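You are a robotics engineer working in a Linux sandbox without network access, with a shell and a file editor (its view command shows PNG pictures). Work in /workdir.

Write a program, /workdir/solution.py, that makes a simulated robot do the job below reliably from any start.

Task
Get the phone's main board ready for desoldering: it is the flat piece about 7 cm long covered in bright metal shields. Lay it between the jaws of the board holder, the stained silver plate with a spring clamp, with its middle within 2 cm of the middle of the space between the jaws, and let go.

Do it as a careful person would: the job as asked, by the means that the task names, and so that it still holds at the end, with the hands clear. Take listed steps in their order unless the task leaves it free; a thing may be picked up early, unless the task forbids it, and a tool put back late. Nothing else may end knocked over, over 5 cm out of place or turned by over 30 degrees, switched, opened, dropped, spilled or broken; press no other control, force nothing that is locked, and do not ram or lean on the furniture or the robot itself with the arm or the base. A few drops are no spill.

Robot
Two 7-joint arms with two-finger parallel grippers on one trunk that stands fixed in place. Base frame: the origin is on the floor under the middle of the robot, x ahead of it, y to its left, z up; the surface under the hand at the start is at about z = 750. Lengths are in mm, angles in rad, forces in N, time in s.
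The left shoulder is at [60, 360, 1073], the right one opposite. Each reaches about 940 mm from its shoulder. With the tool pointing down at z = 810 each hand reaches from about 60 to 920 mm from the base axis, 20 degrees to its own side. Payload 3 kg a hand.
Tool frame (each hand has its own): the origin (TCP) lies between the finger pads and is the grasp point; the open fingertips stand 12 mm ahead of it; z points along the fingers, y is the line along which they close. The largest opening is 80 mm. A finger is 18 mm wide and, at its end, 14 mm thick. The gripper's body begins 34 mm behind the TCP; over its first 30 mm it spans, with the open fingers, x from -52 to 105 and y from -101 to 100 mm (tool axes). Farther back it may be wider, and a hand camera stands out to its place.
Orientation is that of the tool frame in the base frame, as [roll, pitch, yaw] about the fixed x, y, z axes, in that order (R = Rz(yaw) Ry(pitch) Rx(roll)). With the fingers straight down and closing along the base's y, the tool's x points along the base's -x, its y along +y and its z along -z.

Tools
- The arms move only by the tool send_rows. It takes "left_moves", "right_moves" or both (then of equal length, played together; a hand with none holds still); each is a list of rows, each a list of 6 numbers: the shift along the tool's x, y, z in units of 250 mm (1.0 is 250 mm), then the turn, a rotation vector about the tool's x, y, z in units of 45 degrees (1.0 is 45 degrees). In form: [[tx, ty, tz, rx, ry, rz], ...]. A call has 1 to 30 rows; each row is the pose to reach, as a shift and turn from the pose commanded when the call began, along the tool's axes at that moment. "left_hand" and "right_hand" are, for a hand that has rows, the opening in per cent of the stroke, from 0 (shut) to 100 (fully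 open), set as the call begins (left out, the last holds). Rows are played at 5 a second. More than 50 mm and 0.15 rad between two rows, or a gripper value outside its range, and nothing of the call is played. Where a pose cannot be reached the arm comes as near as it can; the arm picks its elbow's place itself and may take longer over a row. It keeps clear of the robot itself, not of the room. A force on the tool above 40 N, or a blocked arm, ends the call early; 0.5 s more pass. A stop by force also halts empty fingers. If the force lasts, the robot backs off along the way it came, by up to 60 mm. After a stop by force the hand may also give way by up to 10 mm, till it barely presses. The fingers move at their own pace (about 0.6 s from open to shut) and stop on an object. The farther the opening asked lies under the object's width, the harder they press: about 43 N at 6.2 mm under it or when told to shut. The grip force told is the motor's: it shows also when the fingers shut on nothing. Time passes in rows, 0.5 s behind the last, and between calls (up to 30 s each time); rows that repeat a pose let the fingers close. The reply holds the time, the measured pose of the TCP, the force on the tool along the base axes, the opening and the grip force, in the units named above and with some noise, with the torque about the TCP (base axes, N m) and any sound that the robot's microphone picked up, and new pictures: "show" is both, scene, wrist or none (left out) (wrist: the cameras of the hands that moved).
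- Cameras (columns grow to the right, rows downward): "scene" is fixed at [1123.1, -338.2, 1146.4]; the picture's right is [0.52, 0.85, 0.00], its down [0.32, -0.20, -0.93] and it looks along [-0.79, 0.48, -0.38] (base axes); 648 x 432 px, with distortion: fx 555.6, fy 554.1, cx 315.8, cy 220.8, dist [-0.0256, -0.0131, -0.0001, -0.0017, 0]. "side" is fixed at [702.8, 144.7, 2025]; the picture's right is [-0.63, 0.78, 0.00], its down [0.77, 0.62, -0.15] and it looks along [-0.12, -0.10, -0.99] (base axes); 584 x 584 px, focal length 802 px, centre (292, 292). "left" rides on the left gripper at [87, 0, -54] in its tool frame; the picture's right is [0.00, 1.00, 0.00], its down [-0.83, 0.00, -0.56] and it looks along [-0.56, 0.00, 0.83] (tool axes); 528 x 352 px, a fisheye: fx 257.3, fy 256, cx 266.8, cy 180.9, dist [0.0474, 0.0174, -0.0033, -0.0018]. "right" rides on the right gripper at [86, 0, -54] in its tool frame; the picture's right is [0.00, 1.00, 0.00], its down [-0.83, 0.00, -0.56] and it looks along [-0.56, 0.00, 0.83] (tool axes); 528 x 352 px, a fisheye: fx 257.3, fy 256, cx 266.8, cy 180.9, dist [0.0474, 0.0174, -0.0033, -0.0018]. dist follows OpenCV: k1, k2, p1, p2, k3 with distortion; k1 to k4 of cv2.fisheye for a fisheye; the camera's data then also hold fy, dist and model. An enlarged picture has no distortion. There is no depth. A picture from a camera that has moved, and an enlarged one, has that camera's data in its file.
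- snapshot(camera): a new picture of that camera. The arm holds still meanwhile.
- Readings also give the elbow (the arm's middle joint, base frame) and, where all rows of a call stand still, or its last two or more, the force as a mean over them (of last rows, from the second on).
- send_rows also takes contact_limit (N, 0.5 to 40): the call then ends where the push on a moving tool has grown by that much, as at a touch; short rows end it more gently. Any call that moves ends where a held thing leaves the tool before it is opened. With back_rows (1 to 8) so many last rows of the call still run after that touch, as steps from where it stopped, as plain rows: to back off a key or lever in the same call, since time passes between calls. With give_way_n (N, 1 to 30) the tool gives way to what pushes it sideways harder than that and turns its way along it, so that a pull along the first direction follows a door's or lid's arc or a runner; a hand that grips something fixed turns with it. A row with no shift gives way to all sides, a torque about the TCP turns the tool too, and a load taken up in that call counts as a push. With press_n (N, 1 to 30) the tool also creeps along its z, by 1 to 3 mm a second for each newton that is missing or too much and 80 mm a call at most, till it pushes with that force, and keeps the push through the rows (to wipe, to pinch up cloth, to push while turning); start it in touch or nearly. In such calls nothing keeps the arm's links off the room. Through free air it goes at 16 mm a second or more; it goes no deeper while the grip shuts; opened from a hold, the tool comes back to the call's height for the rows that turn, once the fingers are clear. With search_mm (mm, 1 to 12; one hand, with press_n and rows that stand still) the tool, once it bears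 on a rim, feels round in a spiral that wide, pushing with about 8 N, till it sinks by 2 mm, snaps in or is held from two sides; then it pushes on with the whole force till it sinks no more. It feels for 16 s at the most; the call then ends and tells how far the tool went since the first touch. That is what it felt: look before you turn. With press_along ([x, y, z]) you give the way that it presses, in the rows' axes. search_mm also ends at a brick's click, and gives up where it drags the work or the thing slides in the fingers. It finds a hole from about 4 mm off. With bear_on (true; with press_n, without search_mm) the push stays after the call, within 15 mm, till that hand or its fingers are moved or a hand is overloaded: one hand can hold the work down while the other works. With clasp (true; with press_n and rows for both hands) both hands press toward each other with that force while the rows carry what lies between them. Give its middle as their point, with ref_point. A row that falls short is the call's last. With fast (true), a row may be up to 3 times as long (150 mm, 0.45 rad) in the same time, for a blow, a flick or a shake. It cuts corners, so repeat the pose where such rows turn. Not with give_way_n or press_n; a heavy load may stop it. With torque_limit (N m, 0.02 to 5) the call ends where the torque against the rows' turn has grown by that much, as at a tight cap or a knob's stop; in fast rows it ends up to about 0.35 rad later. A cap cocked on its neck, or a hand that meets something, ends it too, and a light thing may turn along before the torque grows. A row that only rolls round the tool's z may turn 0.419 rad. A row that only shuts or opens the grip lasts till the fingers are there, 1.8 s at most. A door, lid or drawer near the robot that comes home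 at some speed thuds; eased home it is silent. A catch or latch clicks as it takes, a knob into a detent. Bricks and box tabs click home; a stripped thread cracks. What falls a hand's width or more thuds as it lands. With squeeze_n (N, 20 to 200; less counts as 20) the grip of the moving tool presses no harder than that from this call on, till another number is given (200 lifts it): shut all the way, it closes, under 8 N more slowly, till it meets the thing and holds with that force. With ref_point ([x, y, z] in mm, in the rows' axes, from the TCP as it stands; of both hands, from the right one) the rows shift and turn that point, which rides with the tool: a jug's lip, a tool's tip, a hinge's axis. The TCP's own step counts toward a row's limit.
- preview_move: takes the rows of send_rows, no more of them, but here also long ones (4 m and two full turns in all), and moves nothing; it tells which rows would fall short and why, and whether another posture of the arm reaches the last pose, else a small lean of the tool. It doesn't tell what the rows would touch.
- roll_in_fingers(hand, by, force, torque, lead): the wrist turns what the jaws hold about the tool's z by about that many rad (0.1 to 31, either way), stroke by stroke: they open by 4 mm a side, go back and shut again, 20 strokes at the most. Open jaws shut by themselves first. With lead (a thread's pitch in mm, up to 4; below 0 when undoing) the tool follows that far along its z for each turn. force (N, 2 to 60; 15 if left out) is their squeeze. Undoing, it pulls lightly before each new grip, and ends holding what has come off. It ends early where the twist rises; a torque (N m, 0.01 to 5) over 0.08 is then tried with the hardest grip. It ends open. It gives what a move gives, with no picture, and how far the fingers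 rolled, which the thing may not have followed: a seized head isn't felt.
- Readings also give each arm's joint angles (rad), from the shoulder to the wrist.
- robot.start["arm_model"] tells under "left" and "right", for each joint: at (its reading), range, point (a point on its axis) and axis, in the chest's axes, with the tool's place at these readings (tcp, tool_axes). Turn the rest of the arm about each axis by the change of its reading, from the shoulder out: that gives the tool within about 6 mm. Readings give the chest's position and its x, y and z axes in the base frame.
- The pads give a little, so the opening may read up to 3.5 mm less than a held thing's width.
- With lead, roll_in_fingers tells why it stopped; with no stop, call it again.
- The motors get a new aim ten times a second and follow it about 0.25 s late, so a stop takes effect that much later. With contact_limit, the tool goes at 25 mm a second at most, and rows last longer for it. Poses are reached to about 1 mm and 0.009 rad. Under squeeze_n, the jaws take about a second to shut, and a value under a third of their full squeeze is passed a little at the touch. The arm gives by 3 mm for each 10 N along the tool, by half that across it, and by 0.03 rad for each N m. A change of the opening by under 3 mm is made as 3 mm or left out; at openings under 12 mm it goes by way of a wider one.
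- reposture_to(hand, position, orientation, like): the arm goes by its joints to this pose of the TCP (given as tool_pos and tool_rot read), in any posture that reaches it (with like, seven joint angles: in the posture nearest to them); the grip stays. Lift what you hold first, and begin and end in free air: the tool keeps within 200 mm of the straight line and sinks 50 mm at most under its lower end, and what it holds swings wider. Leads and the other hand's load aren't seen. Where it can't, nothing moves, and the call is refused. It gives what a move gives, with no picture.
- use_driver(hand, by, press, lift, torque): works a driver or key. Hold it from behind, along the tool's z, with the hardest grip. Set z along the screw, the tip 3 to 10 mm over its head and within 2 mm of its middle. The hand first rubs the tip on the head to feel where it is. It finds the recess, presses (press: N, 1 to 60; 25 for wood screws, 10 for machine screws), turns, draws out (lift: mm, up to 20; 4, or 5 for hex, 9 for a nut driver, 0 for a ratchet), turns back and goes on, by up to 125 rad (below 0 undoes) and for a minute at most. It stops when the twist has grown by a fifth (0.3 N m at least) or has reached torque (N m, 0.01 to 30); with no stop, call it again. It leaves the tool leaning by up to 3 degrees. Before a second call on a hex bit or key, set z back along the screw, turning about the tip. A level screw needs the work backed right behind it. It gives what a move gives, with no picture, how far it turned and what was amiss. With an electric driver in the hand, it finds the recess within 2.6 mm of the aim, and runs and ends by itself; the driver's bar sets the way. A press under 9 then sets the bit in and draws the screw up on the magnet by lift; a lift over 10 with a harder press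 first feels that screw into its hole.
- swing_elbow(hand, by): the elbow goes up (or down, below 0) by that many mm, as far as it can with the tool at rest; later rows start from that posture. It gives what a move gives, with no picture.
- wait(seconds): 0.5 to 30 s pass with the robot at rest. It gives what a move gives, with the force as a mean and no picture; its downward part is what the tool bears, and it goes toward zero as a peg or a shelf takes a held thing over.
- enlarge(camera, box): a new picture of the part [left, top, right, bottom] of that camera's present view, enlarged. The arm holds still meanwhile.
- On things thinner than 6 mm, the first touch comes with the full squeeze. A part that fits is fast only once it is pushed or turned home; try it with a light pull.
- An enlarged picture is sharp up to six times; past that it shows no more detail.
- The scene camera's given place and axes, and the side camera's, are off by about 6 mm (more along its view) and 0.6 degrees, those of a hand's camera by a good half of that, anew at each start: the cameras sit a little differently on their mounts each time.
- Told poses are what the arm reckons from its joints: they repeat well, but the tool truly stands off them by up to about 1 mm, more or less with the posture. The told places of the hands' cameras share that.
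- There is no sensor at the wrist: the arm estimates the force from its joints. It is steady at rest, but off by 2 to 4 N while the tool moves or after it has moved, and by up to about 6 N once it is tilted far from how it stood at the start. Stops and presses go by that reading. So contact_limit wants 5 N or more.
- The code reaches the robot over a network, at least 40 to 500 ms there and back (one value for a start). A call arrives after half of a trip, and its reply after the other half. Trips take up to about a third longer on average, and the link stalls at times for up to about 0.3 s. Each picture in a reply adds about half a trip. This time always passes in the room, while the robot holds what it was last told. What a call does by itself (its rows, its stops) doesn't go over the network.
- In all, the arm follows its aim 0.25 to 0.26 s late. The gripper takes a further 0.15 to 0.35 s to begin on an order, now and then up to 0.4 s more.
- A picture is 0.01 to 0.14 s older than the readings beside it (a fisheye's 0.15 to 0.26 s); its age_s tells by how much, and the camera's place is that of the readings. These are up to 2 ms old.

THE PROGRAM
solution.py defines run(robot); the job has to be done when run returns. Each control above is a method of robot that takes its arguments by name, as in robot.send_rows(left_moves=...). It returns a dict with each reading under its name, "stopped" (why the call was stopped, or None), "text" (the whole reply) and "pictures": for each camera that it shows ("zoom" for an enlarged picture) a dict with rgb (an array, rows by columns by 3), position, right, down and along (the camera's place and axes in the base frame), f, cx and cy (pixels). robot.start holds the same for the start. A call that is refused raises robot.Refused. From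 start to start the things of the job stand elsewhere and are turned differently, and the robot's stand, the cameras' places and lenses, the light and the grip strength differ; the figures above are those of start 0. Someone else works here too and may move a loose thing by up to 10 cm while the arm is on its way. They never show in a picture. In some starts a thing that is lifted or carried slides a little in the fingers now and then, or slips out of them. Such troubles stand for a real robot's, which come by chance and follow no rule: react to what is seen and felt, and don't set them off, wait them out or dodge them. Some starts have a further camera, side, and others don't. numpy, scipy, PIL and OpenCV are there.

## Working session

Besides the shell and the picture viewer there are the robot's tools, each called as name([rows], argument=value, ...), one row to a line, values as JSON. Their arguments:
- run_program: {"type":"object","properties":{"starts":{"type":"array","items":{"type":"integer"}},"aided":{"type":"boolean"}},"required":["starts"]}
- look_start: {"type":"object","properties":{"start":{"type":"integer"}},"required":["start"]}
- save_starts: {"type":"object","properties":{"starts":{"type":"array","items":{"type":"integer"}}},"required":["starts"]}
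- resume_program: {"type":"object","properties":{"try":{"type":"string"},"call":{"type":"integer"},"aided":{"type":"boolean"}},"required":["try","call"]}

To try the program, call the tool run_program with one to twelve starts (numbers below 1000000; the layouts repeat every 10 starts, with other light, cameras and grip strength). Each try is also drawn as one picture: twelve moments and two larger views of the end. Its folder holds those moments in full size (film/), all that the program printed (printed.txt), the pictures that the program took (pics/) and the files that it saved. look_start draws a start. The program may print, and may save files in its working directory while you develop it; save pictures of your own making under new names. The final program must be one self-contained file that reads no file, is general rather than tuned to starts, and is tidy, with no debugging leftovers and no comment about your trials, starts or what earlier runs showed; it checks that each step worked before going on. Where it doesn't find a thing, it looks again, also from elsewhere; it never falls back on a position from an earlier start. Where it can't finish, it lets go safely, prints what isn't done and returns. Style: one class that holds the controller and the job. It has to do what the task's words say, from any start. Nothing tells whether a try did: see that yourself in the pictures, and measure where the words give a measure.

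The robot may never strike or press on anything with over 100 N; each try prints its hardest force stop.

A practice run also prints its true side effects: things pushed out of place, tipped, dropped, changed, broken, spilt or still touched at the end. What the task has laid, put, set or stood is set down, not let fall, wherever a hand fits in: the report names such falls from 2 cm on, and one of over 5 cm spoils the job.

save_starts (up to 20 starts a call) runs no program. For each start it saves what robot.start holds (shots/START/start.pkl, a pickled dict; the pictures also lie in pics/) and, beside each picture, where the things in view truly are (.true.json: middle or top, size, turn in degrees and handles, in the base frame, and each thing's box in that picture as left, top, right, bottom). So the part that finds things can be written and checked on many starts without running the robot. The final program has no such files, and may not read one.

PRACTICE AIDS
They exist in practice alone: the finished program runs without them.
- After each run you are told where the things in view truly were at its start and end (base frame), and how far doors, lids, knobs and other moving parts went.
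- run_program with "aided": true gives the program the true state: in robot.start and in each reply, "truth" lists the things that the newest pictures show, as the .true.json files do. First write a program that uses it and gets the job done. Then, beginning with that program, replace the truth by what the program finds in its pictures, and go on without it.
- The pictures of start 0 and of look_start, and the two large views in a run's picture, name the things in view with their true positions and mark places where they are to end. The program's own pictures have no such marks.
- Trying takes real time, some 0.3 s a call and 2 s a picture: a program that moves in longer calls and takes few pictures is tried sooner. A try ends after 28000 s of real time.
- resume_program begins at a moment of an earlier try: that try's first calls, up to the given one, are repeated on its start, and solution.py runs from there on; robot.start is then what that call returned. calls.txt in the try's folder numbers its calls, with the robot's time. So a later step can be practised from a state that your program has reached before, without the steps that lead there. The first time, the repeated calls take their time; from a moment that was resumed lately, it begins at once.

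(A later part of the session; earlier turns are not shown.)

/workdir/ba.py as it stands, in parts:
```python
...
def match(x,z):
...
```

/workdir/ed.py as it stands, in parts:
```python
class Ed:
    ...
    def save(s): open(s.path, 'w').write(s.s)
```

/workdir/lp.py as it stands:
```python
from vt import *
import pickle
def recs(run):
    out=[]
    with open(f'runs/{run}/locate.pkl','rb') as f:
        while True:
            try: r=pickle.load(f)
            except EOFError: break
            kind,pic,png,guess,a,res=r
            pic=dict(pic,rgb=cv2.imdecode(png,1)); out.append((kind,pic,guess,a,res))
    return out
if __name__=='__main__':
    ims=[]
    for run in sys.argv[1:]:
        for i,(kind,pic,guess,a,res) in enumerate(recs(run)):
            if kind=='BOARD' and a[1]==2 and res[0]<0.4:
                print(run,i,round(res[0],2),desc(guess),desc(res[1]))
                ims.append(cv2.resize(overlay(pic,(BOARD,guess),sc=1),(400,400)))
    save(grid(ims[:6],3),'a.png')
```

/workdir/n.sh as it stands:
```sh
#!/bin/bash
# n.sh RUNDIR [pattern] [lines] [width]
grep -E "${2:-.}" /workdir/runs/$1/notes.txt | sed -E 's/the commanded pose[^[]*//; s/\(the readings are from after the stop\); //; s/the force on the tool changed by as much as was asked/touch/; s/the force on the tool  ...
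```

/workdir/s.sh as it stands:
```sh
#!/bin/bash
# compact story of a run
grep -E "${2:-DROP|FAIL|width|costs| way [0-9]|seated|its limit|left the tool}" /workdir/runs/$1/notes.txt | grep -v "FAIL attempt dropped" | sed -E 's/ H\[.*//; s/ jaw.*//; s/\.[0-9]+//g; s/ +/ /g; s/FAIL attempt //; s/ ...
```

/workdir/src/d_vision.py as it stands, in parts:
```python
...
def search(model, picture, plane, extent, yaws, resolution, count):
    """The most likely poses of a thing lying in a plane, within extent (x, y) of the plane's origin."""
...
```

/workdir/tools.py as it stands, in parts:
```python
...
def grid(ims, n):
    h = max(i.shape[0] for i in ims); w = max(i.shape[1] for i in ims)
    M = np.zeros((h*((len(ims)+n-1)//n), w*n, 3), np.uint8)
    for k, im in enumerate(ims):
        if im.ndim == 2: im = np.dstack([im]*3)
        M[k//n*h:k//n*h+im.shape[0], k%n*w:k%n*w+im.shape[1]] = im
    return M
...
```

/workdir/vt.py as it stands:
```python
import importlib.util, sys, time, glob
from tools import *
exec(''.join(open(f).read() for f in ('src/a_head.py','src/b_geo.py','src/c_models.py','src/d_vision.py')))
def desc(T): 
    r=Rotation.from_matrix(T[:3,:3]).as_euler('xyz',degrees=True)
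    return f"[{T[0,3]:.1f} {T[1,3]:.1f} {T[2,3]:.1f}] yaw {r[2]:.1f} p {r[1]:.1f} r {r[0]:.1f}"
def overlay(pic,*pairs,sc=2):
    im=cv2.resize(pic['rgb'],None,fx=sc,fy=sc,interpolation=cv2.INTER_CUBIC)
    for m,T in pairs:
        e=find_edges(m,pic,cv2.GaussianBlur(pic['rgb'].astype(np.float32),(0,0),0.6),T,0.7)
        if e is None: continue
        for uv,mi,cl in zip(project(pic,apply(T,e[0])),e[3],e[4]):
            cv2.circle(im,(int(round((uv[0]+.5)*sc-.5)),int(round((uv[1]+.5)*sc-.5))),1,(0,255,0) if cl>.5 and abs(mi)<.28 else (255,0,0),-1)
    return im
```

run_program(starts=[22,23,24,25,26,27,28,30], aided=true)

```text
start 22: the program ran to its end; ended at 134 s after 83 calls; force stops 0; side effects: none; picture: runs/023_start22/film.png
truly, at the start (base frame, mm): phone main board middle [607.0, -195.0, 754.0], turned -90.0 degrees; holder jaws top [543.0, 265.0, 772.0], turned -64.0 degrees; ring light thumbscrew middle [538.0, 407.0, 971.0], turned to -0.0 degrees (shut 0.0, open 360.0); zoom knob middle [522.0, 427.0, 997.0], turned to 0.0 degrees (shut 0.0, open 270.0); holder jaw middle [569.0, 278.0, 771.0], slid to -3.0 (shut -3.0, open 8.0); board holder middle [560.0, 273.0, 769.0], turned -64.0 degrees; focus knob middle [661.0, 374.0, 965.0], turned to -0.2 degrees (shut -300.0, open 300.0); soldering iron middle [471.0, 305.0, 764.0], turned 180.0 degrees; copper wick end middle [550.0, 306.0, 765.0], turned to 0.0 degrees (shut -60.0, open 60.0); copper wick middle middle [540.0, 319.0, 764.0], turned to 0.2 degrees (shut -60.0, open 60.0); toothbrush middle [525.0, 117.0, 758.0], turned 129.0 degrees; copper wick root middle [528.0, 331.0, 763.0], turned to 2.2 degrees (shut -60.0, open 60.0); crumpled tissue middle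 [600.0, 140.0, 760.0]; solder wick spool middle [511.0, 355.0, 764.0], turned -90.0 degrees; steel dipping dish middle [705.0, -310.0, 764.0], turned -90.0 degrees; black screwdriver middle [644.0, 284.0, 768.0], turned -174.0 degrees
truly, at the end (base frame, mm): phone main board middle [546.0, 262.0, 773.0], turned -64.0 degrees; holder jaws top [544.0, 266.0, 772.0], turned -64.0 degrees; grey screwdriver middle [528.0, 43.0, 761.0], turned 125.0 degrees; flux syringe cap middle [529.0, 10.0, 762.0], turned 118.0 degrees; toothbrush middle [525.0, 117.0, 758.0], turned 129.0 degrees; used wick piece middle [551.0, 86.0, 753.0], turned -90.0 degrees; flux syringe middle [562.0, 28.0, 762.0], turned 118.0 degrees; earpiece speaker middle [554.0, -2.0, 754.0], turned -89.0 degrees; stencil case middle [512.0, -50.0, 754.0], turned -90.0 degrees; plastic pry pick middle [545.0, -50.0, 753.0], turned -90.0 degrees; steel spatula middle [608.0, 107.0, 755.0], turned 128.0 degrees; crumpled tissue middle [600.0, 140.0, 760.0]; charging board middle [627.0, 64.0, 754.0], turned -90.0 degrees; flex cable middle [633.0, 39.0, 755.0], turned -90.0 degrees; phone battery middle [617.0, -30.0, 760.0], turned -91.0 degrees; alcohol bottle cap middle [697.0, 62.0, 868.0], turned -138.0 degrees
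truly, parts that move: ring light thumbscrew turns from 0 (shut) to 360 (open) degrees: -0 at the start, -0 to -0 on the way, -0 at the end; zoom knob turns from 0 (shut) to 270 (open) degrees: 0 at the start, 0 to 0 on the way, 0 at the end; holder jaw slides from -3 (shut) to 8 (open) mm: -3 at the start, -3 to 1.2 on the way, -0 at the end; focus knob turns from -300 (shut) to 300 (open) degrees: -0.2 at the start, -0.2 to -0.2 on the way, -0.2 at the end; copper wick end turns from -60 (shut) to 60 (open) degrees: 0 at the start, 0 to 0 on the way, 0 at the end; copper wick middle turns from -60 (shut) to 60 (open) degrees: 0.2 at the start, 0.2 to 0.2 on the way, 0.2 at the end; copper wick root turns from -60 (shut) to 60 (open) degrees: 2.2 at the start, 2.2 to 2.2 on the way, 2.2 at the end; microscope head slides from -20 (shut) to 20 (open) mm: -0 at the start, -0 to -0 on the way, -0 at the end
The board is clamped between the jaws of the holder.

start 23: the program ran to its end; ended at 133 s after 75 calls; force stops 0; side effects: none; picture: runs/023_start23/film.png
truly, at the start (base frame, mm): phone main board middle [584.0, -218.0, 754.0], turned -90.0 degrees; holder jaws top [543.0, 215.0, 772.0], turned -64.0 degrees; ring light thumbscrew middle [538.0, 357.0, 971.0], turned to -0.0 degrees (shut 0.0, open 360.0); zoom knob middle [522.0, 377.0, 997.0], turned to 0.0 degrees (shut 0.0, open 270.0); soldering iron middle [471.0, 255.0, 764.0], turned 180.0 degrees; board holder middle [560.0, 223.0, 769.0], turned -64.0 degrees; holder jaw middle [569.0, 228.0, 771.0], slid to -3.0 (shut -3.0, open 8.0); focus knob middle [661.0, 324.0, 965.0], turned to -0.2 degrees (shut -300.0, open 300.0); microscope head middle [562.0, 400.0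, 1048.0], slid to -0.0 (shut -20.0, open 20.0); solder wick spool middle [511.0, 305.0, 764.0], turned -90.0 degrees; solder paste jar middle [566.0, 320.0, 775.0], turned 10.0 degrees; steel dipping dish middle [705.0, -360.0, 764.0], turned -90.0 degrees; toothbrush middle [525.0, 67.0, 758.0], turned 129.0 degrees; black screwdriver middle [644.0, 234.0, 768.0], turned -174.0 degrees; marker pen middle [703.0, -128.0, 757.0], turned -1.0 degrees; glue tube cap middle [666.0, 226.0, 776.0], turned 174.0 degrees
truly, at the end (base frame, mm): phone main board middle [548.0, 212.0, 773.0], turned -65.0 degrees; holder jaws top [546.0, 216.0, 772.0], turned -65.0 degrees; toothbrush middle [525.0, 67.0, 758.0], turned 129.0 degrees; grey screwdriver middle [528.0, -7.0, 761.0], turned 125.0 degrees; used wick piece middle [551.0, 36.0, 753.0], turned -90.0 degrees; flux syringe cap middle [529.0, -40.0, 762.0], turned 118.0 degrees; flux syringe middle [562.0, -22.0, 762.0], turned 118.0 degrees; crumpled tissue middle [600.0, 90.0, 760.0]; steel spatula middle [608.0, 57.0, 755.0], turned 128.0 degrees; earpiece speaker middle [554.0, -52.0, 754.0], turned -89.0 degrees; stencil case middle [512.0, -100.0, 754.0], turned -90.0 degrees; zoom knob middle [522.0, 377.0, 997.0], turned to 0.0 degrees (shut 0.0, open 270.0); soldering iron middle [471.0, 255.0, 764.0], turned 180.0 degrees; charging board middle [627.0, 14.0, 754.0], turned -90.0 degrees; board holder middle [563.0, 224.0, 769.0], turned -65.0 degrees; plastic pry pick middle [545.0, -100.0, 753.0], turned -90.0 degrees
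truly, parts that move: ring light thumbscrew turns from 0 (shut) to 360 (open) degrees: -0 at the start, -0 to -0 on the way, -0 at the end; zoom knob turns from 0 (shut) to 270 (open) degrees: 0 at the start, 0 to 0 on the way, 0 at the end; holder jaw slides from -3 (shut) to 8 (open) mm: -3 at the start, -3 to 1.9 on the way, -0 at the end; focus knob turns from -300 (shut) to 300 (open) degrees: -0.2 at the start, -0.2 to -0.2 on the way, -0.2 at the end; microscope head slides from -20 (shut) to 20 (open) mm: -0 at the start, -0 to -0 on the way, -0 at the end; tweezers arm turns from 0 (shut) to 3 (open) degrees: -0 at the start, -0 to -0 on the way, -0 at the end; copper wick end turns from -60 (shut) to 60 (open) degrees: 0 at the start, 0 to 0 on the way, 0 at the end; copper wick middle turns from -60 (shut) to 60 (open) degrees: 0.2 at the start, 0.2 to 0.2 on the way, 0.2 at the end
The board is clamped between the jaws of the holder.

start 24: the program ran to its end; ended at 1838 s after 1942 calls; force stops 0; side effects: none; picture: runs/023_start24/film.png
truly, at the start (base frame, mm): phone main board middle [581.0, -258.0, 754.0], turned -90.0 degrees; holder jaws top [543.0, 215.0, 772.0], turned -64.0 degrees; ring light thumbscrew middle [538.0, 357.0, 971.0], turned to -0.0 degrees (shut 0.0, open 360.0); zoom knob middle [522.0, 377.0, 997.0], turned to 0.0 degrees (shut 0.0, open 270.0); microscope head middle [562.0, 400.0, 1048.0], slid to -0.0 (shut -20.0, open 20.0); focus knob middle [661.0, 324.0, 965.0], turned to -0.2 degrees (shut -300.0, open 300.0); marker pen middle [703.0, -128.0, 757.0], turned -1.0 degrees; phone battery middle [617.0, -80.0, 760.0], turned -91.0 degrees; opened phone middle [629.0, -82.0, 757.0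], turned -91.0 degrees; plastic pry pick middle [545.0, -100.0, 753.0], turned -90.0 degrees; alcohol bottle cap middle [697.0, 12.0, 868.0], turned -138.0 degrees; stencil case middle [512.0, -100.0, 754.0], turned -90.0 degrees; marker pen cap middle [703.0, -78.0, 757.0], turned -1.0 degrees; steel dipping dish middle [705.0, -360.0, 764.0], turned -90.0 degrees; purple screwdriver middle [721.0, -97.0, 757.0], turned 2.0 degrees; tweezers arm middle [727.0, -89.0, 757.0], turned to -0.0 degrees (shut 0.0, open 3.0)
truly, at the end (base frame, mm): phone main board middle [581.0, -277.0, 754.0], turned 88.0 degrees; holder jaws top [543.0, 215.0, 772.0], turned -64.0 degrees; toothbrush middle [525.0, 67.0, 758.0], turned 129.0 degrees; grey screwdriver middle [528.0, -7.0, 761.0], turned 125.0 degrees; solder offcut middle [534.0, 104.0, 753.0], turned -90.0 degrees; used wick piece middle [551.0, 36.0, 753.0], turned -90.0 degrees; flux syringe cap middle [529.0, -40.0, 762.0], turned 118.0 degrees; flux syringe middle [562.0, -22.0, 762.0], turned 118.0 degrees; crumpled tissue middle [600.0, 90.0, 760.0]; earpiece speaker middle [554.0, -52.0, 754.0], turned -89.0 degrees; steel spatula middle [608.0, 57.0, 755.0], turned 128.0 degrees; stencil case middle [512.0, -100.0, 754.0], turned -90.0 degrees; zoom knob middle [522.0, 377.0, 997.0], turned to 0.0 degrees (shut 0.0, open 270.0); soldering iron middle [471.0, 255.0, 764.0], turned 180.0 degrees; charging board middle [627.0, 14.0, 754.0], turned -90.0 degrees; plastic pry pick middle [545.0, -100.0, 753.0], turned -90.0 degrees
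truly, parts that move: ring light thumbscrew turns from 0 (shut) to 360 (open) degrees: -0 at the start, -0 to -0 on the way, -0 at the end; zoom knob turns from 0 (shut) to 270 (open) degrees: 0 at the start, 0 to 0 on the way, 0 at the end; microscope head slides from -20 (shut) to 20 (open) mm: -0 at the start, -0 to -0 on the way, -0 at the end; focus knob turns from -300 (shut) to 300 (open) degrees: -0.2 at the start, -0.2 to -0.2 on the way, -0.2 at the end; tweezers arm turns from 0 (shut) to 3 (open) degrees: -0 at the start, -0 to -0 on the way, -0 at the end; holder jaw slides from -3 (shut) to 8 (open) mm: -3 at the start, -3 to -3 on the way, -3 at the end; copper wick end turns from -60 (shut) to 60 (open) degrees: 0 at the start, 0 to 0 on the way, 0 at the end; plate temperature dial turns from 0 (shut) to 270 (open) degrees: 0 at the start, 0 to 0 on the way, 0 at the end
Not done: the board is not clamped between the jaws of the holder.

start 25: the program ran to its end; ended at 136 s after 78 calls; force stops 0; side effects: none; picture: runs/023_start25/film.png
truly, at the start (base frame, mm): phone main board middle [543.0, -255.0, 754.0], turned -90.0 degrees; holder jaws top [493.0, 215.0, 772.0], turned -64.0 degrees; focus knob middle [611.0, 324.0, 965.0], turned to -0.2 degrees (shut -300.0, open 300.0); holder jaw middle [519.0, 228.0, 771.0], slid to -3.0 (shut -3.0, open 8.0); board holder middle [510.0, 223.0, 769.0], turned -64.0 degrees; copper wick end middle [500.0, 256.0, 765.0], turned to 0.0 degrees (shut -60.0, open 60.0); black screwdriver middle [594.0, 234.0, 768.0], turned -174.0 degrees; microscope head middle [512.0, 400.0, 1048.0], slid to -0.0 (shut -20.0, open 20.0); glue tube cap middle [616.0, 226.0, 776.0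], turned 174.0 degrees; copper wick middle middle [490.0, 269.0, 764.0], turned to 0.2 degrees (shut -60.0, open 60.0); copper wick root middle [478.0, 281.0, 763.0], turned to 2.2 degrees (shut -60.0, open 60.0); solder paste jar middle [516.0, 320.0, 775.0], turned 10.0 degrees; glue tube middle [622.0, 285.0, 772.0], turned 174.0 degrees; soldering iron middle [421.0, 255.0, 764.0], turned 180.0 degrees; solder wick spool middle [461.0, 305.0, 764.0], turned -90.0 degrees; crumpled tissue middle [550.0, 90.0, 760.0]
truly, at the end (base frame, mm): phone main board middle [495.0, 212.0, 773.0], turned -65.0 degrees; holder jaws top [494.0, 215.0, 772.0], turned -64.0 degrees; toothbrush middle [475.0, 67.0, 758.0], turned 129.0 degrees; used wick piece middle [501.0, 36.0, 753.0], turned -90.0 degrees; grey screwdriver middle [478.0, -7.0, 761.0], turned 125.0 degrees; flux syringe middle [512.0, -22.0, 762.0], turned 118.0 degrees; flux syringe cap middle [479.0, -40.0, 762.0], turned 118.0 degrees; crumpled tissue middle [550.0, 90.0, 760.0]; steel spatula middle [558.0, 57.0, 755.0], turned 128.0 degrees; alcohol bottle cap middle [647.0, 12.0, 868.0], turned -138.0 degrees; earpiece speaker middle [504.0, -52.0, 754.0], turned -89.0 degrees; charging board middle [577.0, 14.0, 754.0], turned -90.0 degrees; green film scrap middle [587.0, 44.0, 753.0], turned -90.0 degrees; flex cable middle [583.0, -11.0, 755.0], turned -90.0 degrees; dark sim tray middle [602.0, 35.0, 756.0], turned -90.0 degrees; board holder middle [511.0, 224.0, 769.0], turned -64.0 degrees
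truly, parts that move: focus knob turns from -300 (shut) to 300 (open) degrees: -0.2 at the start, -0.2 to -0.2 on the way, -0.2 at the end; holder jaw slides from -3 (shut) to 8 (open) mm: -3 at the start, -3 to 2.4 on the way, -0.2 at the end; copper wick end turns from -60 (shut) to 60 (open) degrees: 0 at the start, 0 to 0 on the way, 0 at the end; microscope head slides from -20 (shut) to 20 (open) mm: -0 at the start, -0 to -0 on the way, -0 at the end; copper wick middle turns from -60 (shut) to 60 (open) degrees: 0.2 at the start, 0.2 to 0.2 on the way, 0.2 at the end; copper wick root turns from -60 (shut) to 60 (open) degrees: 2.2 at the start, 2.2 to 2.2 on the way, 2.2 at the end; tweezers arm turns from 0 (shut) to 3 (open) degrees: -0 at the start, -0 to -0 on the way, -0 at the end
The board is clamped between the jaws of the holder.

start 26: the program ran to its end; ended at 130 s after 75 calls; force stops 1, the hardest at 40 N; side effects: none; picture: runs/023_start26/film.png
truly, at the start (base frame, mm): phone main board middle [609.0, -259.0, 754.0], turned -90.0 degrees; holder jaws top [543.0, 165.0, 772.0], turned -64.0 degrees; ring light thumbscrew middle [538.0, 307.0, 971.0], turned to -0.0 degrees (shut 0.0, open 360.0); zoom knob middle [522.0, 327.0, 997.0], turned to 0.0 degrees (shut 0.0, open 270.0); focus knob middle [661.0, 274.0, 965.0], turned to -0.2 degrees (shut -300.0, open 300.0); microscope head middle [562.0, 350.0, 1048.0], slid to -0.0 (shut -20.0, open 20.0); soldering iron middle [471.0, 205.0, 764.0], turned 180.0 degrees; copper wick end middle [550.0, 206.0, 765.0], turned to 0.0 degrees (shut -60.0, open 60.0); solder wick spool middle [511.0, 255.0, 764.0], turned -90.0 degrees; holder jaw middle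 [569.0, 178.0, 771.0], slid to -3.0 (shut -3.0, open 8.0); board holder middle [560.0, 173.0, 769.0], turned -64.0 degrees; solder paste jar middle [566.0, 270.0, 775.0], turned 10.0 degrees; grey chip middle [596.0, 308.0, 761.0], turned -94.0 degrees; green chip middle [608.0, 294.0, 761.0], turned -94.0 degrees; paste jar lid middle [635.0, 269.0, 764.0], turned -90.0 degrees; black screwdriver middle [644.0, 185.0, 768.0], turned -174.0 degrees
truly, at the end (base frame, mm): phone main board middle [546.0, 162.0, 773.0], turned -65.0 degrees; holder jaws top [544.0, 166.0, 772.0], turned -65.0 degrees; toothbrush middle [525.0, 17.0, 758.0], turned 129.0 degrees; soldering iron middle [471.0, 205.0, 764.0], turned 180.0 degrees; used wick piece middle [551.0, -14.0, 753.0], turned -90.0 degrees; grey screwdriver middle [528.0, -57.0, 761.0], turned 125.0 degrees; board holder middle [561.0, 174.0, 769.0], turned -65.0 degrees; crumpled tissue middle [600.0, 40.0, 760.0]; holder jaw middle [572.0, 179.0, 771.0], slid to -0.0 (shut -3.0, open 8.0); zoom knob middle [522.0, 327.0, 997.0], turned to 0.0 degrees (shut 0.0, open 270.0); flux syringe cap middle [529.0, -90.0, 762.0], turned 118.0 degrees; steel spatula middle [608.0, 7.0, 755.0], turned 128.0 degrees; flux syringe middle [562.0, -72.0, 762.0], turned 118.0 degrees; copper wick end middle [550.0, 206.0, 765.0], turned to 0.0 degrees (shut -60.0, open 60.0); copper wick middle middle [540.0, 220.0, 764.0], turned to 0.2 degrees (shut -60.0, open 60.0); soldering iron cord middle [491.0, 95.0, 687.0]
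truly, parts that move: ring light thumbscrew turns from 0 (shut) to 360 (open) degrees: -0 at the start, -0 to -0 on the way, -0 at the end; zoom knob turns from 0 (shut) to 270 (open) degrees: 0 at the start, 0 to 0 on the way, 0 at the end; focus knob turns from -300 (shut) to 300 (open) degrees: -0.2 at the start, -0.2 to -0.2 on the way, -0.2 at the end; microscope head slides from -20 (shut) to 20 (open) mm: -0 at the start, -0 to -0 on the way, -0 at the end; copper wick end turns from -60 (shut) to 60 (open) degrees: 0 at the start, 0 to 0 on the way, 0 at the end; holder jaw slides from -3 (shut) to 8 (open) mm: -3 at the start, -3 to 0.8 on the way, -0 at the end; copper wick middle turns from -60 (shut) to 60 (open) degrees: 0.2 at the start, 0.2 to 0.2 on the way, 0.2 at the end; copper wick root turns from -60 (shut) to 60 (open) degrees: 2.2 at the start, 2.2 to 2.4 on the way, 2.4 at the end
The board is clamped between the jaws of the holder.

start 27: the program ran to its end; ended at 95 s after 62 calls; force stops 0; side effects: none; picture: runs/023_start27/film.png
truly, at the start (base frame, mm): phone main board middle [617.0, -266.0, 754.0], turned -90.0 degrees; holder jaws top [543.0, 215.0, 772.0], turned -64.0 degrees; focus knob middle [661.0, 324.0, 965.0], turned to -0.2 degrees (shut -300.0, open 300.0); microscope head middle [562.0, 400.0, 1048.0], slid to -0.0 (shut -20.0, open 20.0); glue tube cap middle [666.0, 226.0, 776.0], turned 174.0 degrees; alcohol bottle cap middle [697.0, 12.0, 868.0], turned -138.0 degrees; black screwdriver middle [644.0, 234.0, 768.0], turned -174.0 degrees; clear dust cap middle [731.0, 169.0, 771.0], turned -85.0 degrees; remover needle cap middle [706.0, 275.0, 772.0], turned 57.0 degrees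; glue tube middle [672.0, 285.0, 772.0], turned 174.0 degrees; glue remover bottle middle [737.0, 254.0, 772.0], turned 57.0 degrees; iron temperature dial middle [785.0, 156.0, 787.0], turned to 180.0 degrees (shut 0.0, open 270.0); holder jaw middle [569.0, 228.0, 771.0], slid to -3.0 (shut -3.0, open 8.0); dispensing nozzle middle [750.0, 202.0, 762.0], turned -178.0 degrees; steel pry card middle [696.0, 135.0, 753.0], turned -89.0 degrees; soldering station switch middle [782.0, 120.0, 782.0], turned to -0.0 degrees (shut 0.0, open 44.0)
truly, at the end (base frame, mm): phone main board middle [545.0, 211.0, 773.0], turned -64.0 degrees; holder jaws top [543.0, 215.0, 772.0], turned -64.0 degrees; toothbrush middle [525.0, 67.0, 758.0], turned 129.0 degrees; grey screwdriver middle [528.0, -7.0, 761.0], turned 125.0 degrees; used wick piece middle [551.0, 36.0, 753.0], turned -90.0 degrees; flux syringe cap middle [529.0, -40.0, 762.0], turned 118.0 degrees; flux syringe middle [562.0, -22.0, 762.0], turned 118.0 degrees; crumpled tissue middle [600.0, 90.0, 760.0]; steel spatula middle [608.0, 57.0, 755.0], turned 128.0 degrees; earpiece speaker middle [554.0, -52.0, 754.0], turned -89.0 degrees; stencil case middle [512.0, -100.0, 754.0], turned -90.0 degrees; zoom knob middle [522.0, 377.0, 997.0], turned to 0.0 degrees (shut 0.0, open 270.0); soldering iron middle [471.0, 255.0, 764.0], turned 180.0 degrees; charging board middle [627.0, 14.0, 754.0], turned -90.0 degrees; board holder middle [560.0, 223.0, 769.0], turned -64.0 degrees; plastic pry pick middle [545.0, -100.0, 753.0], turned -90.0 degrees
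truly, parts that move: focus knob turns from -300 (shut) to 300 (open) degrees: -0.2 at the start, -0.2 to -0.2 on the way, -0.2 at the end; microscope head slides from -20 (shut) to 20 (open) mm: -0 at the start, -0 to -0 on the way, -0 at the end; iron temperature dial turns from 0 (shut) to 270 (open) degrees: 180 at the start, 180 to 180 on the way, 180 at the end; holder jaw slides from -3 (shut) to 8 (open) mm: -3 at the start, -3 to 2.2 on the way, -0 at the end; soldering station switch turns from 0 (shut) to 44 (open) degrees: -0 at the start, -0 to -0 on the way, -0 at the end; tweezers arm turns from 0 (shut) to 3 (open) degrees: -0 at the start, -0 to -0 on the way, -0 at the end; copper wick middle turns from -60 (shut) to 60 (open) degrees: 0.2 at the start, 0.2 to 0.2 on the way, 0.2 at the end; copper wick root turns from -60 (shut) to 60 (open) degrees: 2.2 at the start, 2.2 to 2.2 on the way, 2.2 at the end
The board is clamped between the jaws of the holder.

start 28: the program ran to its end; ended at 156 s after 84 calls; force stops 0; side effects: none; picture: runs/023_start28/film.png
truly, at the start (base frame, mm): phone main board middle [616.0, -245.0, 754.0], turned -90.0 degrees; holder jaws top [543.0, 215.0, 772.0], turned -64.0 degrees; focus knob middle [661.0, 324.0, 965.0], turned to -0.2 degrees (shut -300.0, open 300.0); ring light thumbscrew middle [538.0, 357.0, 971.0], turned to -0.0 degrees (shut 0.0, open 360.0); microscope head middle [562.0, 400.0, 1048.0], slid to -0.0 (shut -20.0, open 20.0); zoom knob middle [522.0, 377.0, 997.0], turned to 0.0 degrees (shut 0.0, open 270.0); glue tube cap middle [666.0, 226.0, 776.0], turned 174.0 degrees; black screwdriver middle [644.0, 234.0, 768.0], turned -174.0 degrees; alcohol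 bottle cap middle [697.0, 12.0, 868.0], turned -138.0 degrees; glue tube middle [672.0, 285.0, 772.0], turned 174.0 degrees; remover needle cap middle [706.0, 275.0, 772.0], turned 57.0 degrees; glue remover bottle middle [737.0, 254.0, 772.0], turned 57.0 degrees; holder jaw middle [569.0, 228.0, 771.0], slid to -3.0 (shut -3.0, open 8.0); clear dust cap middle [731.0, 169.0, 771.0], turned -85.0 degrees; iron temperature dial middle [785.0, 156.0, 787.0], turned to 180.0 degrees (shut 0.0, open 270.0); button flex middle [705.0, 301.0, 764.0], turned -90.0 degrees
truly, at the end (base frame, mm): phone main board middle [545.0, 212.0, 773.0], turned -64.0 degrees; holder jaws top [544.0, 215.0, 772.0], turned -64.0 degrees; toothbrush middle [525.0, 67.0, 758.0], turned 129.0 degrees; grey screwdriver middle [528.0, -7.0, 761.0], turned 125.0 degrees; used wick piece middle [551.0, 36.0, 753.0], turned -90.0 degrees; flux syringe cap middle [529.0, -40.0, 762.0], turned 118.0 degrees; flux syringe middle [562.0, -22.0, 762.0], turned 118.0 degrees; crumpled tissue middle [600.0, 90.0, 760.0]; steel spatula middle [608.0, 57.0, 755.0], turned 128.0 degrees; earpiece speaker middle [554.0, -52.0, 754.0], turned -89.0 degrees; stencil case middle [512.0, -100.0, 754.0], turned -90.0 degrees; soldering iron middle [471.0, 255.0, 764.0], turned 180.0 degrees; charging board middle [627.0, 14.0, 754.0], turned -90.0 degrees; board holder middle [561.0, 224.0, 769.0], turned -64.0 degrees; plastic pry pick middle [545.0, -100.0, 753.0], turned -90.0 degrees; green film scrap middle [637.0, 44.0, 753.0], turned -90.0 degrees
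truly, parts that move: focus knob turns from -300 (shut) to 300 (open) degrees: -0.2 at the start, -0.2 to -0.2 on the way, -0.2 at the end; ring light thumbscrew turns from 0 (shut) to 360 (open) degrees: -0 at the start, -0 to -0 on the way, -0 at the end; microscope head slides from -20 (shut) to 20 (open) mm: -0 at the start, -0 to -0 on the way, -0 at the end; zoom knob turns from 0 (shut) to 270 (open) degrees: 0 at the start, 0 to 0 on the way, 0 at the end; holder jaw slides from -3 (shut) to 8 (open) mm: -3 at the start, -3 to 2.4 on the way, -0 at the end; iron temperature dial turns from 0 (shut) to 270 (open) degrees: 180 at the start, 180 to 180 on the way, 180 at the end; soldering station switch turns from 0 (shut) to 44 (open) degrees: -0 at the start, -0 to -0 on the way, -0 at the end; tweezers arm turns from 0 (shut) to 3 (open) degrees: -0 at the start, -0 to -0 on the way, -0 at the end
The board is clamped between the jaws of the holder.

start 30: the program ran to its end; ended at 164 s after 84 calls; force stops 0; side effects: none; picture: runs/023_start30/film.png
truly, at the start (base frame, mm): phone main board middle [612.0, -195.0, 754.0], turned -90.0 degrees; holder jaws top [543.0, 265.0, 772.0], turned -64.0 degrees; ring light thumbscrew middle [538.0, 407.0, 971.0], turned to -0.0 degrees (shut 0.0, open 360.0); zoom knob middle [522.0, 427.0, 997.0], turned to 0.0 degrees (shut 0.0, open 270.0); microscope head middle [562.0, 450.0, 1048.0], slid to -0.0 (shut -20.0, open 20.0); focus knob middle [661.0, 374.0, 965.0], turned to -0.2 degrees (shut -300.0, open 300.0); holder jaw middle [569.0, 278.0, 771.0], slid to -3.0 (shut -3.0, open 8.0); soldering iron middle [471.0, 305.0, 764.0], turned 180.0 degrees; board holder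 middle [560.0, 273.0, 769.0], turned -64.0 degrees; copper wick end middle [550.0, 306.0, 765.0], turned to 0.0 degrees (shut -60.0, open 60.0); copper wick middle middle [540.0, 320.0, 764.0], turned to 0.2 degrees (shut -60.0, open 60.0); steel dipping dish middle [705.0, -310.0, 764.0], turned -90.0 degrees; marker pen middle [703.0, -78.0, 757.0], turned -1.0 degrees; copper wick root middle [528.0, 331.0, 763.0], turned to 2.2 degrees (shut -60.0, open 60.0); solder wick spool middle [511.0, 355.0, 764.0], turned -90.0 degrees; toothbrush middle [525.0, 117.0, 758.0], turned 129.0 degrees
truly, at the end (base frame, mm): phone main board middle [546.0, 262.0, 773.0], turned -64.0 degrees; holder jaws top [544.0, 266.0, 772.0], turned -64.0 degrees; grey screwdriver middle [528.0, 43.0, 761.0], turned 125.0 degrees; flux syringe cap middle [529.0, 10.0, 762.0], turned 118.0 degrees; toothbrush middle [525.0, 117.0, 758.0], turned 129.0 degrees; used wick piece middle [551.0, 86.0, 753.0], turned -90.0 degrees; flux syringe middle [562.0, 28.0, 762.0], turned 118.0 degrees; earpiece speaker middle [554.0, -2.0, 754.0], turned -89.0 degrees; stencil case middle [512.0, -50.0, 754.0], turned -90.0 degrees; plastic pry pick middle [545.0, -50.0, 753.0], turned -90.0 degrees; steel spatula middle [608.0, 107.0, 755.0], turned 128.0 degrees; crumpled tissue middle [600.0, 140.0, 760.0]; charging board middle [627.0, 64.0, 754.0], turned -90.0 degrees; flex cable middle [633.0, 39.0, 755.0], turned -90.0 degrees; phone battery middle [617.0, -30.0, 760.0], turned -91.0 degrees; alcohol bottle cap middle [697.0, 62.0, 868.0], turned -138.0 degrees
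truly, parts that move: ring light thumbscrew turns from 0 (shut) to 360 (open) degrees: -0 at the start, -0 to -0 on the way, -0 at the end; zoom knob turns from 0 (shut) to 270 (open) degrees: 0 at the start, 0 to 0 on the way, 0 at the end; microscope head slides from -20 (shut) to 20 (open) mm: -0 at the start, -0 to -0 on the way, -0 at the end; focus knob turns from -300 (shut) to 300 (open) degrees: -0.2 at the start, -0.2 to -0.2 on the way, -0.2 at the end; holder jaw slides from -3 (shut) to 8 (open) mm: -3 at the start, -3 to 1.4 on the way, -0 at the end; copper wick end turns from -60 (shut) to 60 (open) degrees: 0 at the start, 0 to 0 on the way, 0 at the end; copper wick middle turns from -60 (shut) to 60 (open) degrees: 0.2 at the start, 0.2 to 0.2 on the way, 0.2 at the end; copper wick root turns from -60 (shut) to 60 (open) degrees: 2.2 at the start, 2.2 to 2.2 on the way, 2.2 at the end
The board is clamped between the jaws of the holder.
```

```bash
cd /workdir && for s in 22 23 25 26 27 28 30; do echo == $s; ./s.sh 023_start$s | grep -v "^$" | grep -v "STOP.*LEFT"; done; echo == 24; ./n.sh 023_start24 'width|grip|STOP|FAIL|costs|sight' 22 170
```

```text
== 22
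13 the board has moved 
30 [668 -175 753 y-9 p0 r-0] way 0 
85 [554 -154 752 y-40 p0 r-0] way 0 width 38
129 seated [0 -4 7 y0 p0 r0] B[546, 262, 773] y-64 t1 [772, 775]
== 23
27 [580 -217 753 y0 p0 r-0] way 0 width 38
43 row 5 LEFT
51 [580 -216 753 y1 p0 r-0] way 4 width 60
71 row 5 LEFT
82 [558 -209 753 y-12 p0 r0] way 0 width 38
129 seated [-0 -5 7 y0 p0 r-0] B[548, 212, 773] y-65 t0 [772, 775]
== 25
25 [543 -252 752 y0 p0 r-0] way 0 width 38
40 row 3 LEFT
49 [550 -264 753 y-2 p0 r-0] way 4 width 60
84 [527 -202 753 y-39 p0 r-0] way 0 width 24
131 seated [-0 -3 7 y-0 p0 r-0] B[495, 212, 773] y-65 t0 [772, 775]
== 26
25 [609 -262 753 y0 p0 r-0] way 0 
37 LIMIT at 40 N (the readings are from after the stop); the commanded pose is now the measured one [613 -261 
48 [610 -266 753 y0 p0 r-0] way 4 width 60
83 [534 -254 753 y-40 p0 r-0] way 0 width 38
126 seated [-0 -4 7 y0 p0 r0] B[546, 162, 773] y-65 t1 [772, 775]
== 27
29 the board has moved 
48 [593 -186 753 y28 p-0 r-0] way 0 width 38
91 seated [0 -4 7 y0 p0 r-0] B[545, 211, 773] y-64 t0 [772, 775]
== 28
34 [616 -248 753 y0 p0 r-0] way 0 width 38
51 row 2 LEFT
60 [616 -254 753 y0 p0 r-0] way 4 width 60
99 [572 -208 753 y-39 p0 r-0] way 0 width 38
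151 seated [-0 -3 7 y0 p0 r0] B[545, 212, 773] y-64 t1 [772, 775]
== 30
28 [615 -198 752 y0 p0 r-0] way 0 width 38
43 row 2 LEFT
52 [617 -196 752 y2 p-0 r-0] way 4 width 60
114 [564 -163 752 y-39 p0 r-0] way 0 width 38
159 seated [-0 -4 7 y0 p0 r0] B[546, 262, 773] y-64 t1 [772, 775]
== 24
21.6 r STOP row 22: touch; [578.5 -255.3 768.3 y0.1 p0.1 r-0] [0.3, -1.3, 0] 0.00 None 
25.9 r sight 1.85 
25.9 r costs [ 2  2  4  5  2  3  3 12 12] [576.1 -255.8 753.1 y0.2 p-0 r0.5] 
33.3 r STOP row 10: touch; [578.6 -256 765.5 y0.6 p0 r0.1] [-0.2, -0.6, 0.9] 59.50 None 
38.4 r width 24.80 [579.1 -255.3 768.2 y0.3 p-0.3 r-0.1]  B[581, -262, 757] y-90 t9 [753, 762]
38.4 r grip 0.72 [-2.7 -4.6 -12.9 y-0.2 p-0.5 r9.5]  B[581, -262, 757] y-90 t9 [753, 762]
40.7 r STOP row 5: the held thing left the tool; [578.1 -256 807 y0.2 p-0.3 r0.1] [1.4, -1, -0.4] 2.00 None 
40.7 r FAIL attempt row 5: the held thing left the tool; 
87 r FAIL attempt the board is not to be seen 
134.7 r FAIL attempt the board is not to be seen 
178.9 r FAIL attempt the board is not to be seen 
223.5 r FAIL attempt the board is not to be seen 
270.4 r FAIL attempt the board is not to be seen 
316.3 r FAIL attempt the board is not to be seen 
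362.6 r FAIL attempt the board is not to be seen 
408.7 r FAIL attempt the board is not to be seen 
452.3 r FAIL attempt the board is not to be seen 
498.8 r FAIL attempt the board is not to be seen 
545.1 r FAIL attempt the board is not to be seen 
590.4 r FAIL attempt the board is not to be seen 
636.7 r FAIL attempt the board is not to be seen 
682.6 r FAIL attempt the board is not to be seen 
```

```bash
cd /workdir && python - <<'E'
import glob,re
rows=[]
for d in sorted(glob.glob('runs/02[0-3]_*')):
    L=open(d+'/notes.txt').read().splitlines()
    for i,l in enumerate(L):
        m=re.match(r'([\d.]+) (\w) width ([\d.]+) \[[^ ]+ [^ ]+ ([\d.]+) y[^ ]+ p([^ ]+) r([^\]]+)\](.*)',l)
        if not m or float(m[3])<20: continue
        g=re.search(r'grip ([\d.]+) \[[^ ]+ [^ ]+ ([^ ]+) y[^ ]+ p([^ ]+) r([^\]]+)\]',L[i+1])
        out='ok'
        for k in L[i+1:i+12]:
            if 'left the tool' in k and 'STOP' in k: out='LEFT@%.1fs row%s'%(float(k.split()[0])-float(m[1]),re.search(r'row (\d+)',k)[1]); break
            if ' width ' in k or 'DROP' in k or 'seated' in k or 'costs' in k: break
        t=re.search(r't(\d+) \[([\d.]+)',m[7])
        rows.append((d[5:].replace('_start','/'),m[2],m[3],m[4],g[2] if g else '',t[1] if t else '',out))
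cur=None
for r in rows:
    if r[0]!=cur: print('\n'+r[0],end=': '); cur=r[0]
    print(f"{r[1]}{float(r[2]):.0f}@{r[3][1:]} {r[6]};",end=' ')
E
```

```text
020/3: r38@65.4 ok; r24@75.0 ok; r38@68.6 ok; r38@65.4 ok; r38@69.8 ok; r38@65.1 ok; r61@70.8 ok; r61@65.3 ok; r24@66.3 ok; r61@67.5 ok; 
020/7: r38@65.3 ok; r38@73.9 ok; r38@65.4 ok; r39@66.8 ok; r38@68.7 ok; r39@67.6 ok; r38@66.2 ok; 
020/9: l38@65.8 ok; l25@67.2 ok; l38@66.0 ok; l25@66.8 ok; l38@65.8 ok; l38@72.9 ok; 
021/3: r38@65.5 ok; r33@75.0 ok; r24@66.3 ok; r60@65.2 ok; r38@65.0 ok; r32@83.5 ok; r38@65.0 ok; 
021/5: r38@65.6 ok; r38@68.1 ok; r33@76.5 ok; r38@65.6 ok; r33@76.6 ok; r38@65.5 LEFT@5.4s row4; r38@65.3 ok; 
021/7: r59@65.9 ok; r38@65.4 LEFT@1.8s row2; r61@65.5 ok; r38@65.2 ok; r25@83.9 ok; r38@65.4 ok; r38@65.3 ok; r25@72.9 ok; r38@65.3 LEFT@1.8s row3; r61@65.4 ok; r38@65.4 ok; 
021/9: l38@65.7 ok; l33@76.5 ok; l38@65.8 ok; l25@67.3 ok; l61@70.6 ok; l38@66.0 ok; l38@77.9 ok; l38@79.1 ok; 
022/1: r39@65.5 ok; r31@75.2 ok; r61@66.4 LEFT@7.5s row18; r39@65.5 LEFT@6.4s row13; r38@71.4 ok; r39@65.6 LEFT@4.8s row6; r60@67.8 LEFT@2.1s row4; r60@67.7 ok; r39@65.4 ok; 
022/18: r38@65.5 ok; r60@76.1 ok; r38@65.4 ok; r39@78.5 ok; r38@65.5 ok; r39@79.2 ok; r38@65.4 ok; 
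022/4: r38@65.6 LEFT@2.1s row5; r61@65.9 LEFT@8.5s row4; r38@65.4 ok; r61@65.7 LEFT@6.2s row13; r61@71.2 ok; r38@65.6 ok; r38@81.4 ok; r38@65.5 ok; r38@81.0 ok; r38@65.6 LEFT@5.7s row11; r38@69.5 LEFT@19.9s row26; r61@67.5 ok; r38@65.5 ok; 
022/9: l38@65.6 ok; l60@72.6 ok; l38@65.7 ok; l39@80.8 ok; l38@89.1 ok; l38@65.8 ok; 
023/22: r25@66.3 ok; l38@65.4 ok; 
023/23: r38@65.8 LEFT@2.2s row5; r61@65.6 LEFT@5.1s row5; r38@65.9 ok; 
023/24: r25@68.2 LEFT@2.3s row5; 
023/25: r38@65.7 LEFT@2.1s row3; r61@65.4 LEFT@10.9s row11; r25@66.6 ok; 
023/26: r61@65.2 ok; r38@65.5 ok; 
023/27: r38@66.1 ok; 
023/28: r38@65.3 LEFT@2.0s row2; r61@65.0 ok; r38@65.3 ok; 
023/30: r38@65.2 LEFT@2.1s row2; r61@65.1 ok; l38@65.5 ok; 
```

```bash
cd /workdir && python - <<'E'
from lp import *
R=recs('023_start24')
ims=[]
for i,(kind,pic,guess,a,res) in enumerate(R[:14]):
    if kind=='BOARD' and (a[1]==2 or i>7): print(i,a[:3],round(res[0],2)); ims.append(cv2.resize(pic['rgb'],(520,520)))
save(grid(ims[:2],2),'a.png')
E
```

```text
5 (10, 2, 0.1) 0.72
8 (10, 6, 0.1) 0.16
9 (10, 6, 0.1) 0.09
10 (10, 6, 0.1) 0.03
11 (10, 6, 0.1) 0.03
12 (10, 6, 0.1) 0.08
13 (10, 6, 0.1) 0.1
```

View /workdir/view/a.png

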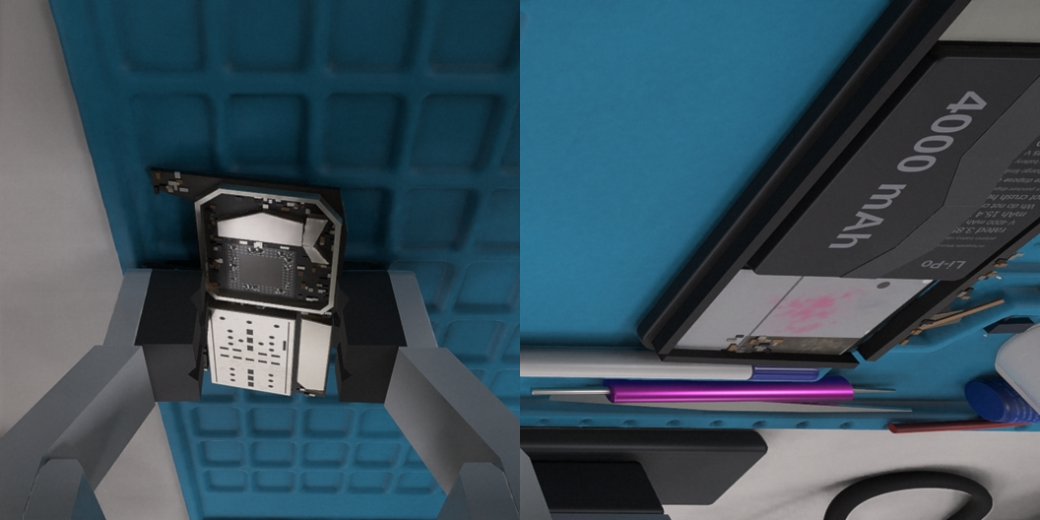

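```bash
cd /workdir && python - <<'E'
import glob,re
for d in ['runs/022_start1','runs/022_start4','runs/021_start5','runs/021_start7']+sorted(glob.glob('runs/023_*')):
    L=open(d+'/notes.txt').read().splitlines()
    print(d[5:])
    for i,l in enumerate(L):
        m=re.match(r'([\d.]+) (\w) width ([\d.]+) \[[^ ]+ [^ ]+ ([\d.]+) y[^ ]+ p([^ ]+) r([^\]]+)\](.*)',l)
        if not m or float(m[3])<20: continue
        s=f"  w{m[3]} z{m[4]}:"
        n=0
        for k in L[i+1:i+14]:
            g=re.search(r'grip ([\d.]+) \[([^ ]+) [^ ]+ ([^ ]+) y[^ ]+ p([^ ]+) r([^\]]+)\]',k)
            if g and n<3: n+=1; s+=f" (x{g[2]} z{g[3]} p{g[4]} r{g[5]})" if float(g[1])>.4 else ' (?)'
            if 'left the tool' in k and 'STOP' in k: s+=' LEFT'; break
            if ' width ' in k or 'DROP' in k or 'seated' in k or 'costs' in k: break
        if d[5:8]=='023' or float(m[4])>767: print(s)
E
cat x2.py | head -40
```

```text
022_start1
  w31.40 z775.2: (?)
  w38.40 z771.4: (x-19.4 z-12.0 p-8.9 r-5.6) (x-19.5 z-11.5 p-8.7 r-5.5)
  w59.50 z767.8: (x-5.6 z-13.6 p1.7 r-1.0) LEFT
  w59.70 z767.7: (x5.3 z-13.4 p1.5 r-0.4) (x5.5 z-13.4 p1.6 r-0.7)
022_start4
  w61.10 z771.2: (?) (?)
  w38.40 z781.4: (?) (?)
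  w38.40 z781.0: (?) (?)
  w38.40 z769.5: (x2.7 z-9.2 p12.9 r-2.6) (x2.9 z-9.3 p13.0 r-2.6) LEFT
  w61.10 z767.5: (?) (?)
021_start5
  w37.70 z768.1: (x3.2 z-8.3 p12.0 r5.9) (x2.8 z-8.6 p12.0 r5.9)
  w32.60 z776.5: (x22.9 z-16.3 p12.8 r1.5) (x23.1 z-16.6 p13.4 r1.9)
  w32.60 z776.6: (x-23.5 z-17.5 p9.9 r-1.7) (x-23.7 z-17.5 p10.0 r-1.7)
021_start7
  w25.10 z783.9: (x-2.5 z-13.8 p4.3 r7.1) (x-2.3 z-13.5 p4.5 r7.3)
  w25.00 z772.9: (x-22.1 z-12.6 p0.7 r8.5) (x-22.2 z-12.7 p0.7 r8.4)
023_start22
  w24.60 z766.3: (x-2.3 z-13.9 p0.2 r0.8) (x-2.1 z-13.9 p0.3 r1.0)
  w38.10 z765.4: (x-1.4 z-12.4 p-0.1 r-2.1) (x-1.3 z-12.0 p-0.1 r-2.2) (x4.8 z-12.9 p0.4 r-0.1)
023_start23
  w38.30 z765.8: (x-1.9 z-11.5 p-0.9 r1.7) LEFT
  w60.80 z765.6: (x-10.3 z-12.6 p-0.3 r-0.8) (x-10.2 z-12.5 p-0.3 r-0.7) LEFT
  w38.30 z765.9: (x-2.2 z-11.7 p-0.7 r2.3) (x-1.8 z-11.5 p-0.3 r2.2) (x3.5 z-11.6 p-0.3 r2.4)
023_start24
  w24.80 z768.2: (x-2.7 z-12.9 p-0.5 r9.5) LEFT
023_start25
  w38.40 z765.7: (x-2.8 z-12.6 p-0.5 r1.3) LEFT
  w60.80 z765.4: (x-5.3 z-12.6 p-0.4 r-0.7) (x-5.4 z-12.6 p-0.5 r-0.7) LEFT
  w24.70 z766.6: (x-1.6 z-14.0 p-0.1 r0.2) (x-1.5 z-14.2 p-0.0 r0.1) (x-0.3 z-14.2 p-0.0 r0.3)
023_start26
  w60.80 z765.2: (x-2.6 z-12.1 p-0.2 r-0.7) (x-2.6 z-11.8 p-0.1 r-0.9)
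  w38.20 z765.5: (x-2.3 z-12.4 p-0.0 r-2.5) (x-2.4 z-12.0 p0.1 r-2.8) (x-4.0 z-11.7 p0.2 r-2.6)
023_start27
  w38.50 z766.1: (x-3.0 z-12.2 p-0.8 r0.2) (x-2.6 z-12.4 p-0.3 r0.3) (x-2.1 z-12.3 p-0.4 r0.5)
023_start28
  w38.50 z765.3: (x-2.3 z-12.5 p0.0 r-0.4) LEFT
  w60.90 z765.0: (x-6.3 z-11.2 p-0.3 r-1.0) (x-5.9 z-11.4 p-0.4 r-0.9)
  w38.50 z765.3: (x-3.1 z-11.7 p-1.0 r1.1) (x-2.8 z-11.6 p-0.5 r1.1) (x-3.7 z-11.2 p-0.5 r1.1)
023_start30
  w38.40 z765.2: (x-0.8 z-12.9 p0.2 r-0.4) LEFT
  w60.90 z765.1: (x-4.9 z-12.3 p-0.2 r-0.6) (x-5.1 z-12.3 p-0.2 r-0.6)
  w38.20 z765.5: (x-2.0 z-12.9 p-0.0 r0.2) (x-1.8 z-12.9 p0.6 r0.5) (x-1.9 z-13.1 p0.5 r0.5)


def run(robot):
    s = BoardSeater(robot)
    s.make_room(); s.hand = 'right'; s.find_board()
    s.note = lambda *a: None
    out = open('x.txt', 'w')
    def watch(tag, n, lift=40):
        p = s.aim[s.hand]; t0 = s.reply['time']; g = s.grip
        msg = f"{tag} w {s.width()} F {s.reply['right_grasp_force']} {_fmt(g)}"
        try:
            s.move(shifted(p, (0, 0, lift)), step=10)
            for k in range(n):
                s.check_grip()
                d, a = gap(g, s.grip)
                if d > 0.5 or a > 0.03: msg += f" | {s.reply['time']-t0:.1f}s w {s.width()} {_fmt(s.grip)}"; g = s.grip
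                s.move(shifted(p, (-30 * (k % 2 == 0), 0, lift)), step=30)
            msg += f" held {s.reply['time']-t0:.0f}s"
            s.lower(p, 3)
        except RuntimeError as e:
            msg += f" LOST {s.reply['time']-t0:.1f}s w {s.reply['right_grip_width']} " + str(e)[11:18]
        print(msg, file=out, flush=True)
        s.let_go(); s.find_board()
    for sq in (20, 20, 20, 20, 20, 20, 200, 200, 200, 200):
        s.send([s.aim[s.hand]], squeeze_n=sq)
        for _ in range(4):
            try:
                s.untried = list(GRIPS); s.pick(); break
            except RuntimeError as e:
                s.let_go(); s.find_board()
        else: continue
        watch(f'sq {sq}', 6)
```

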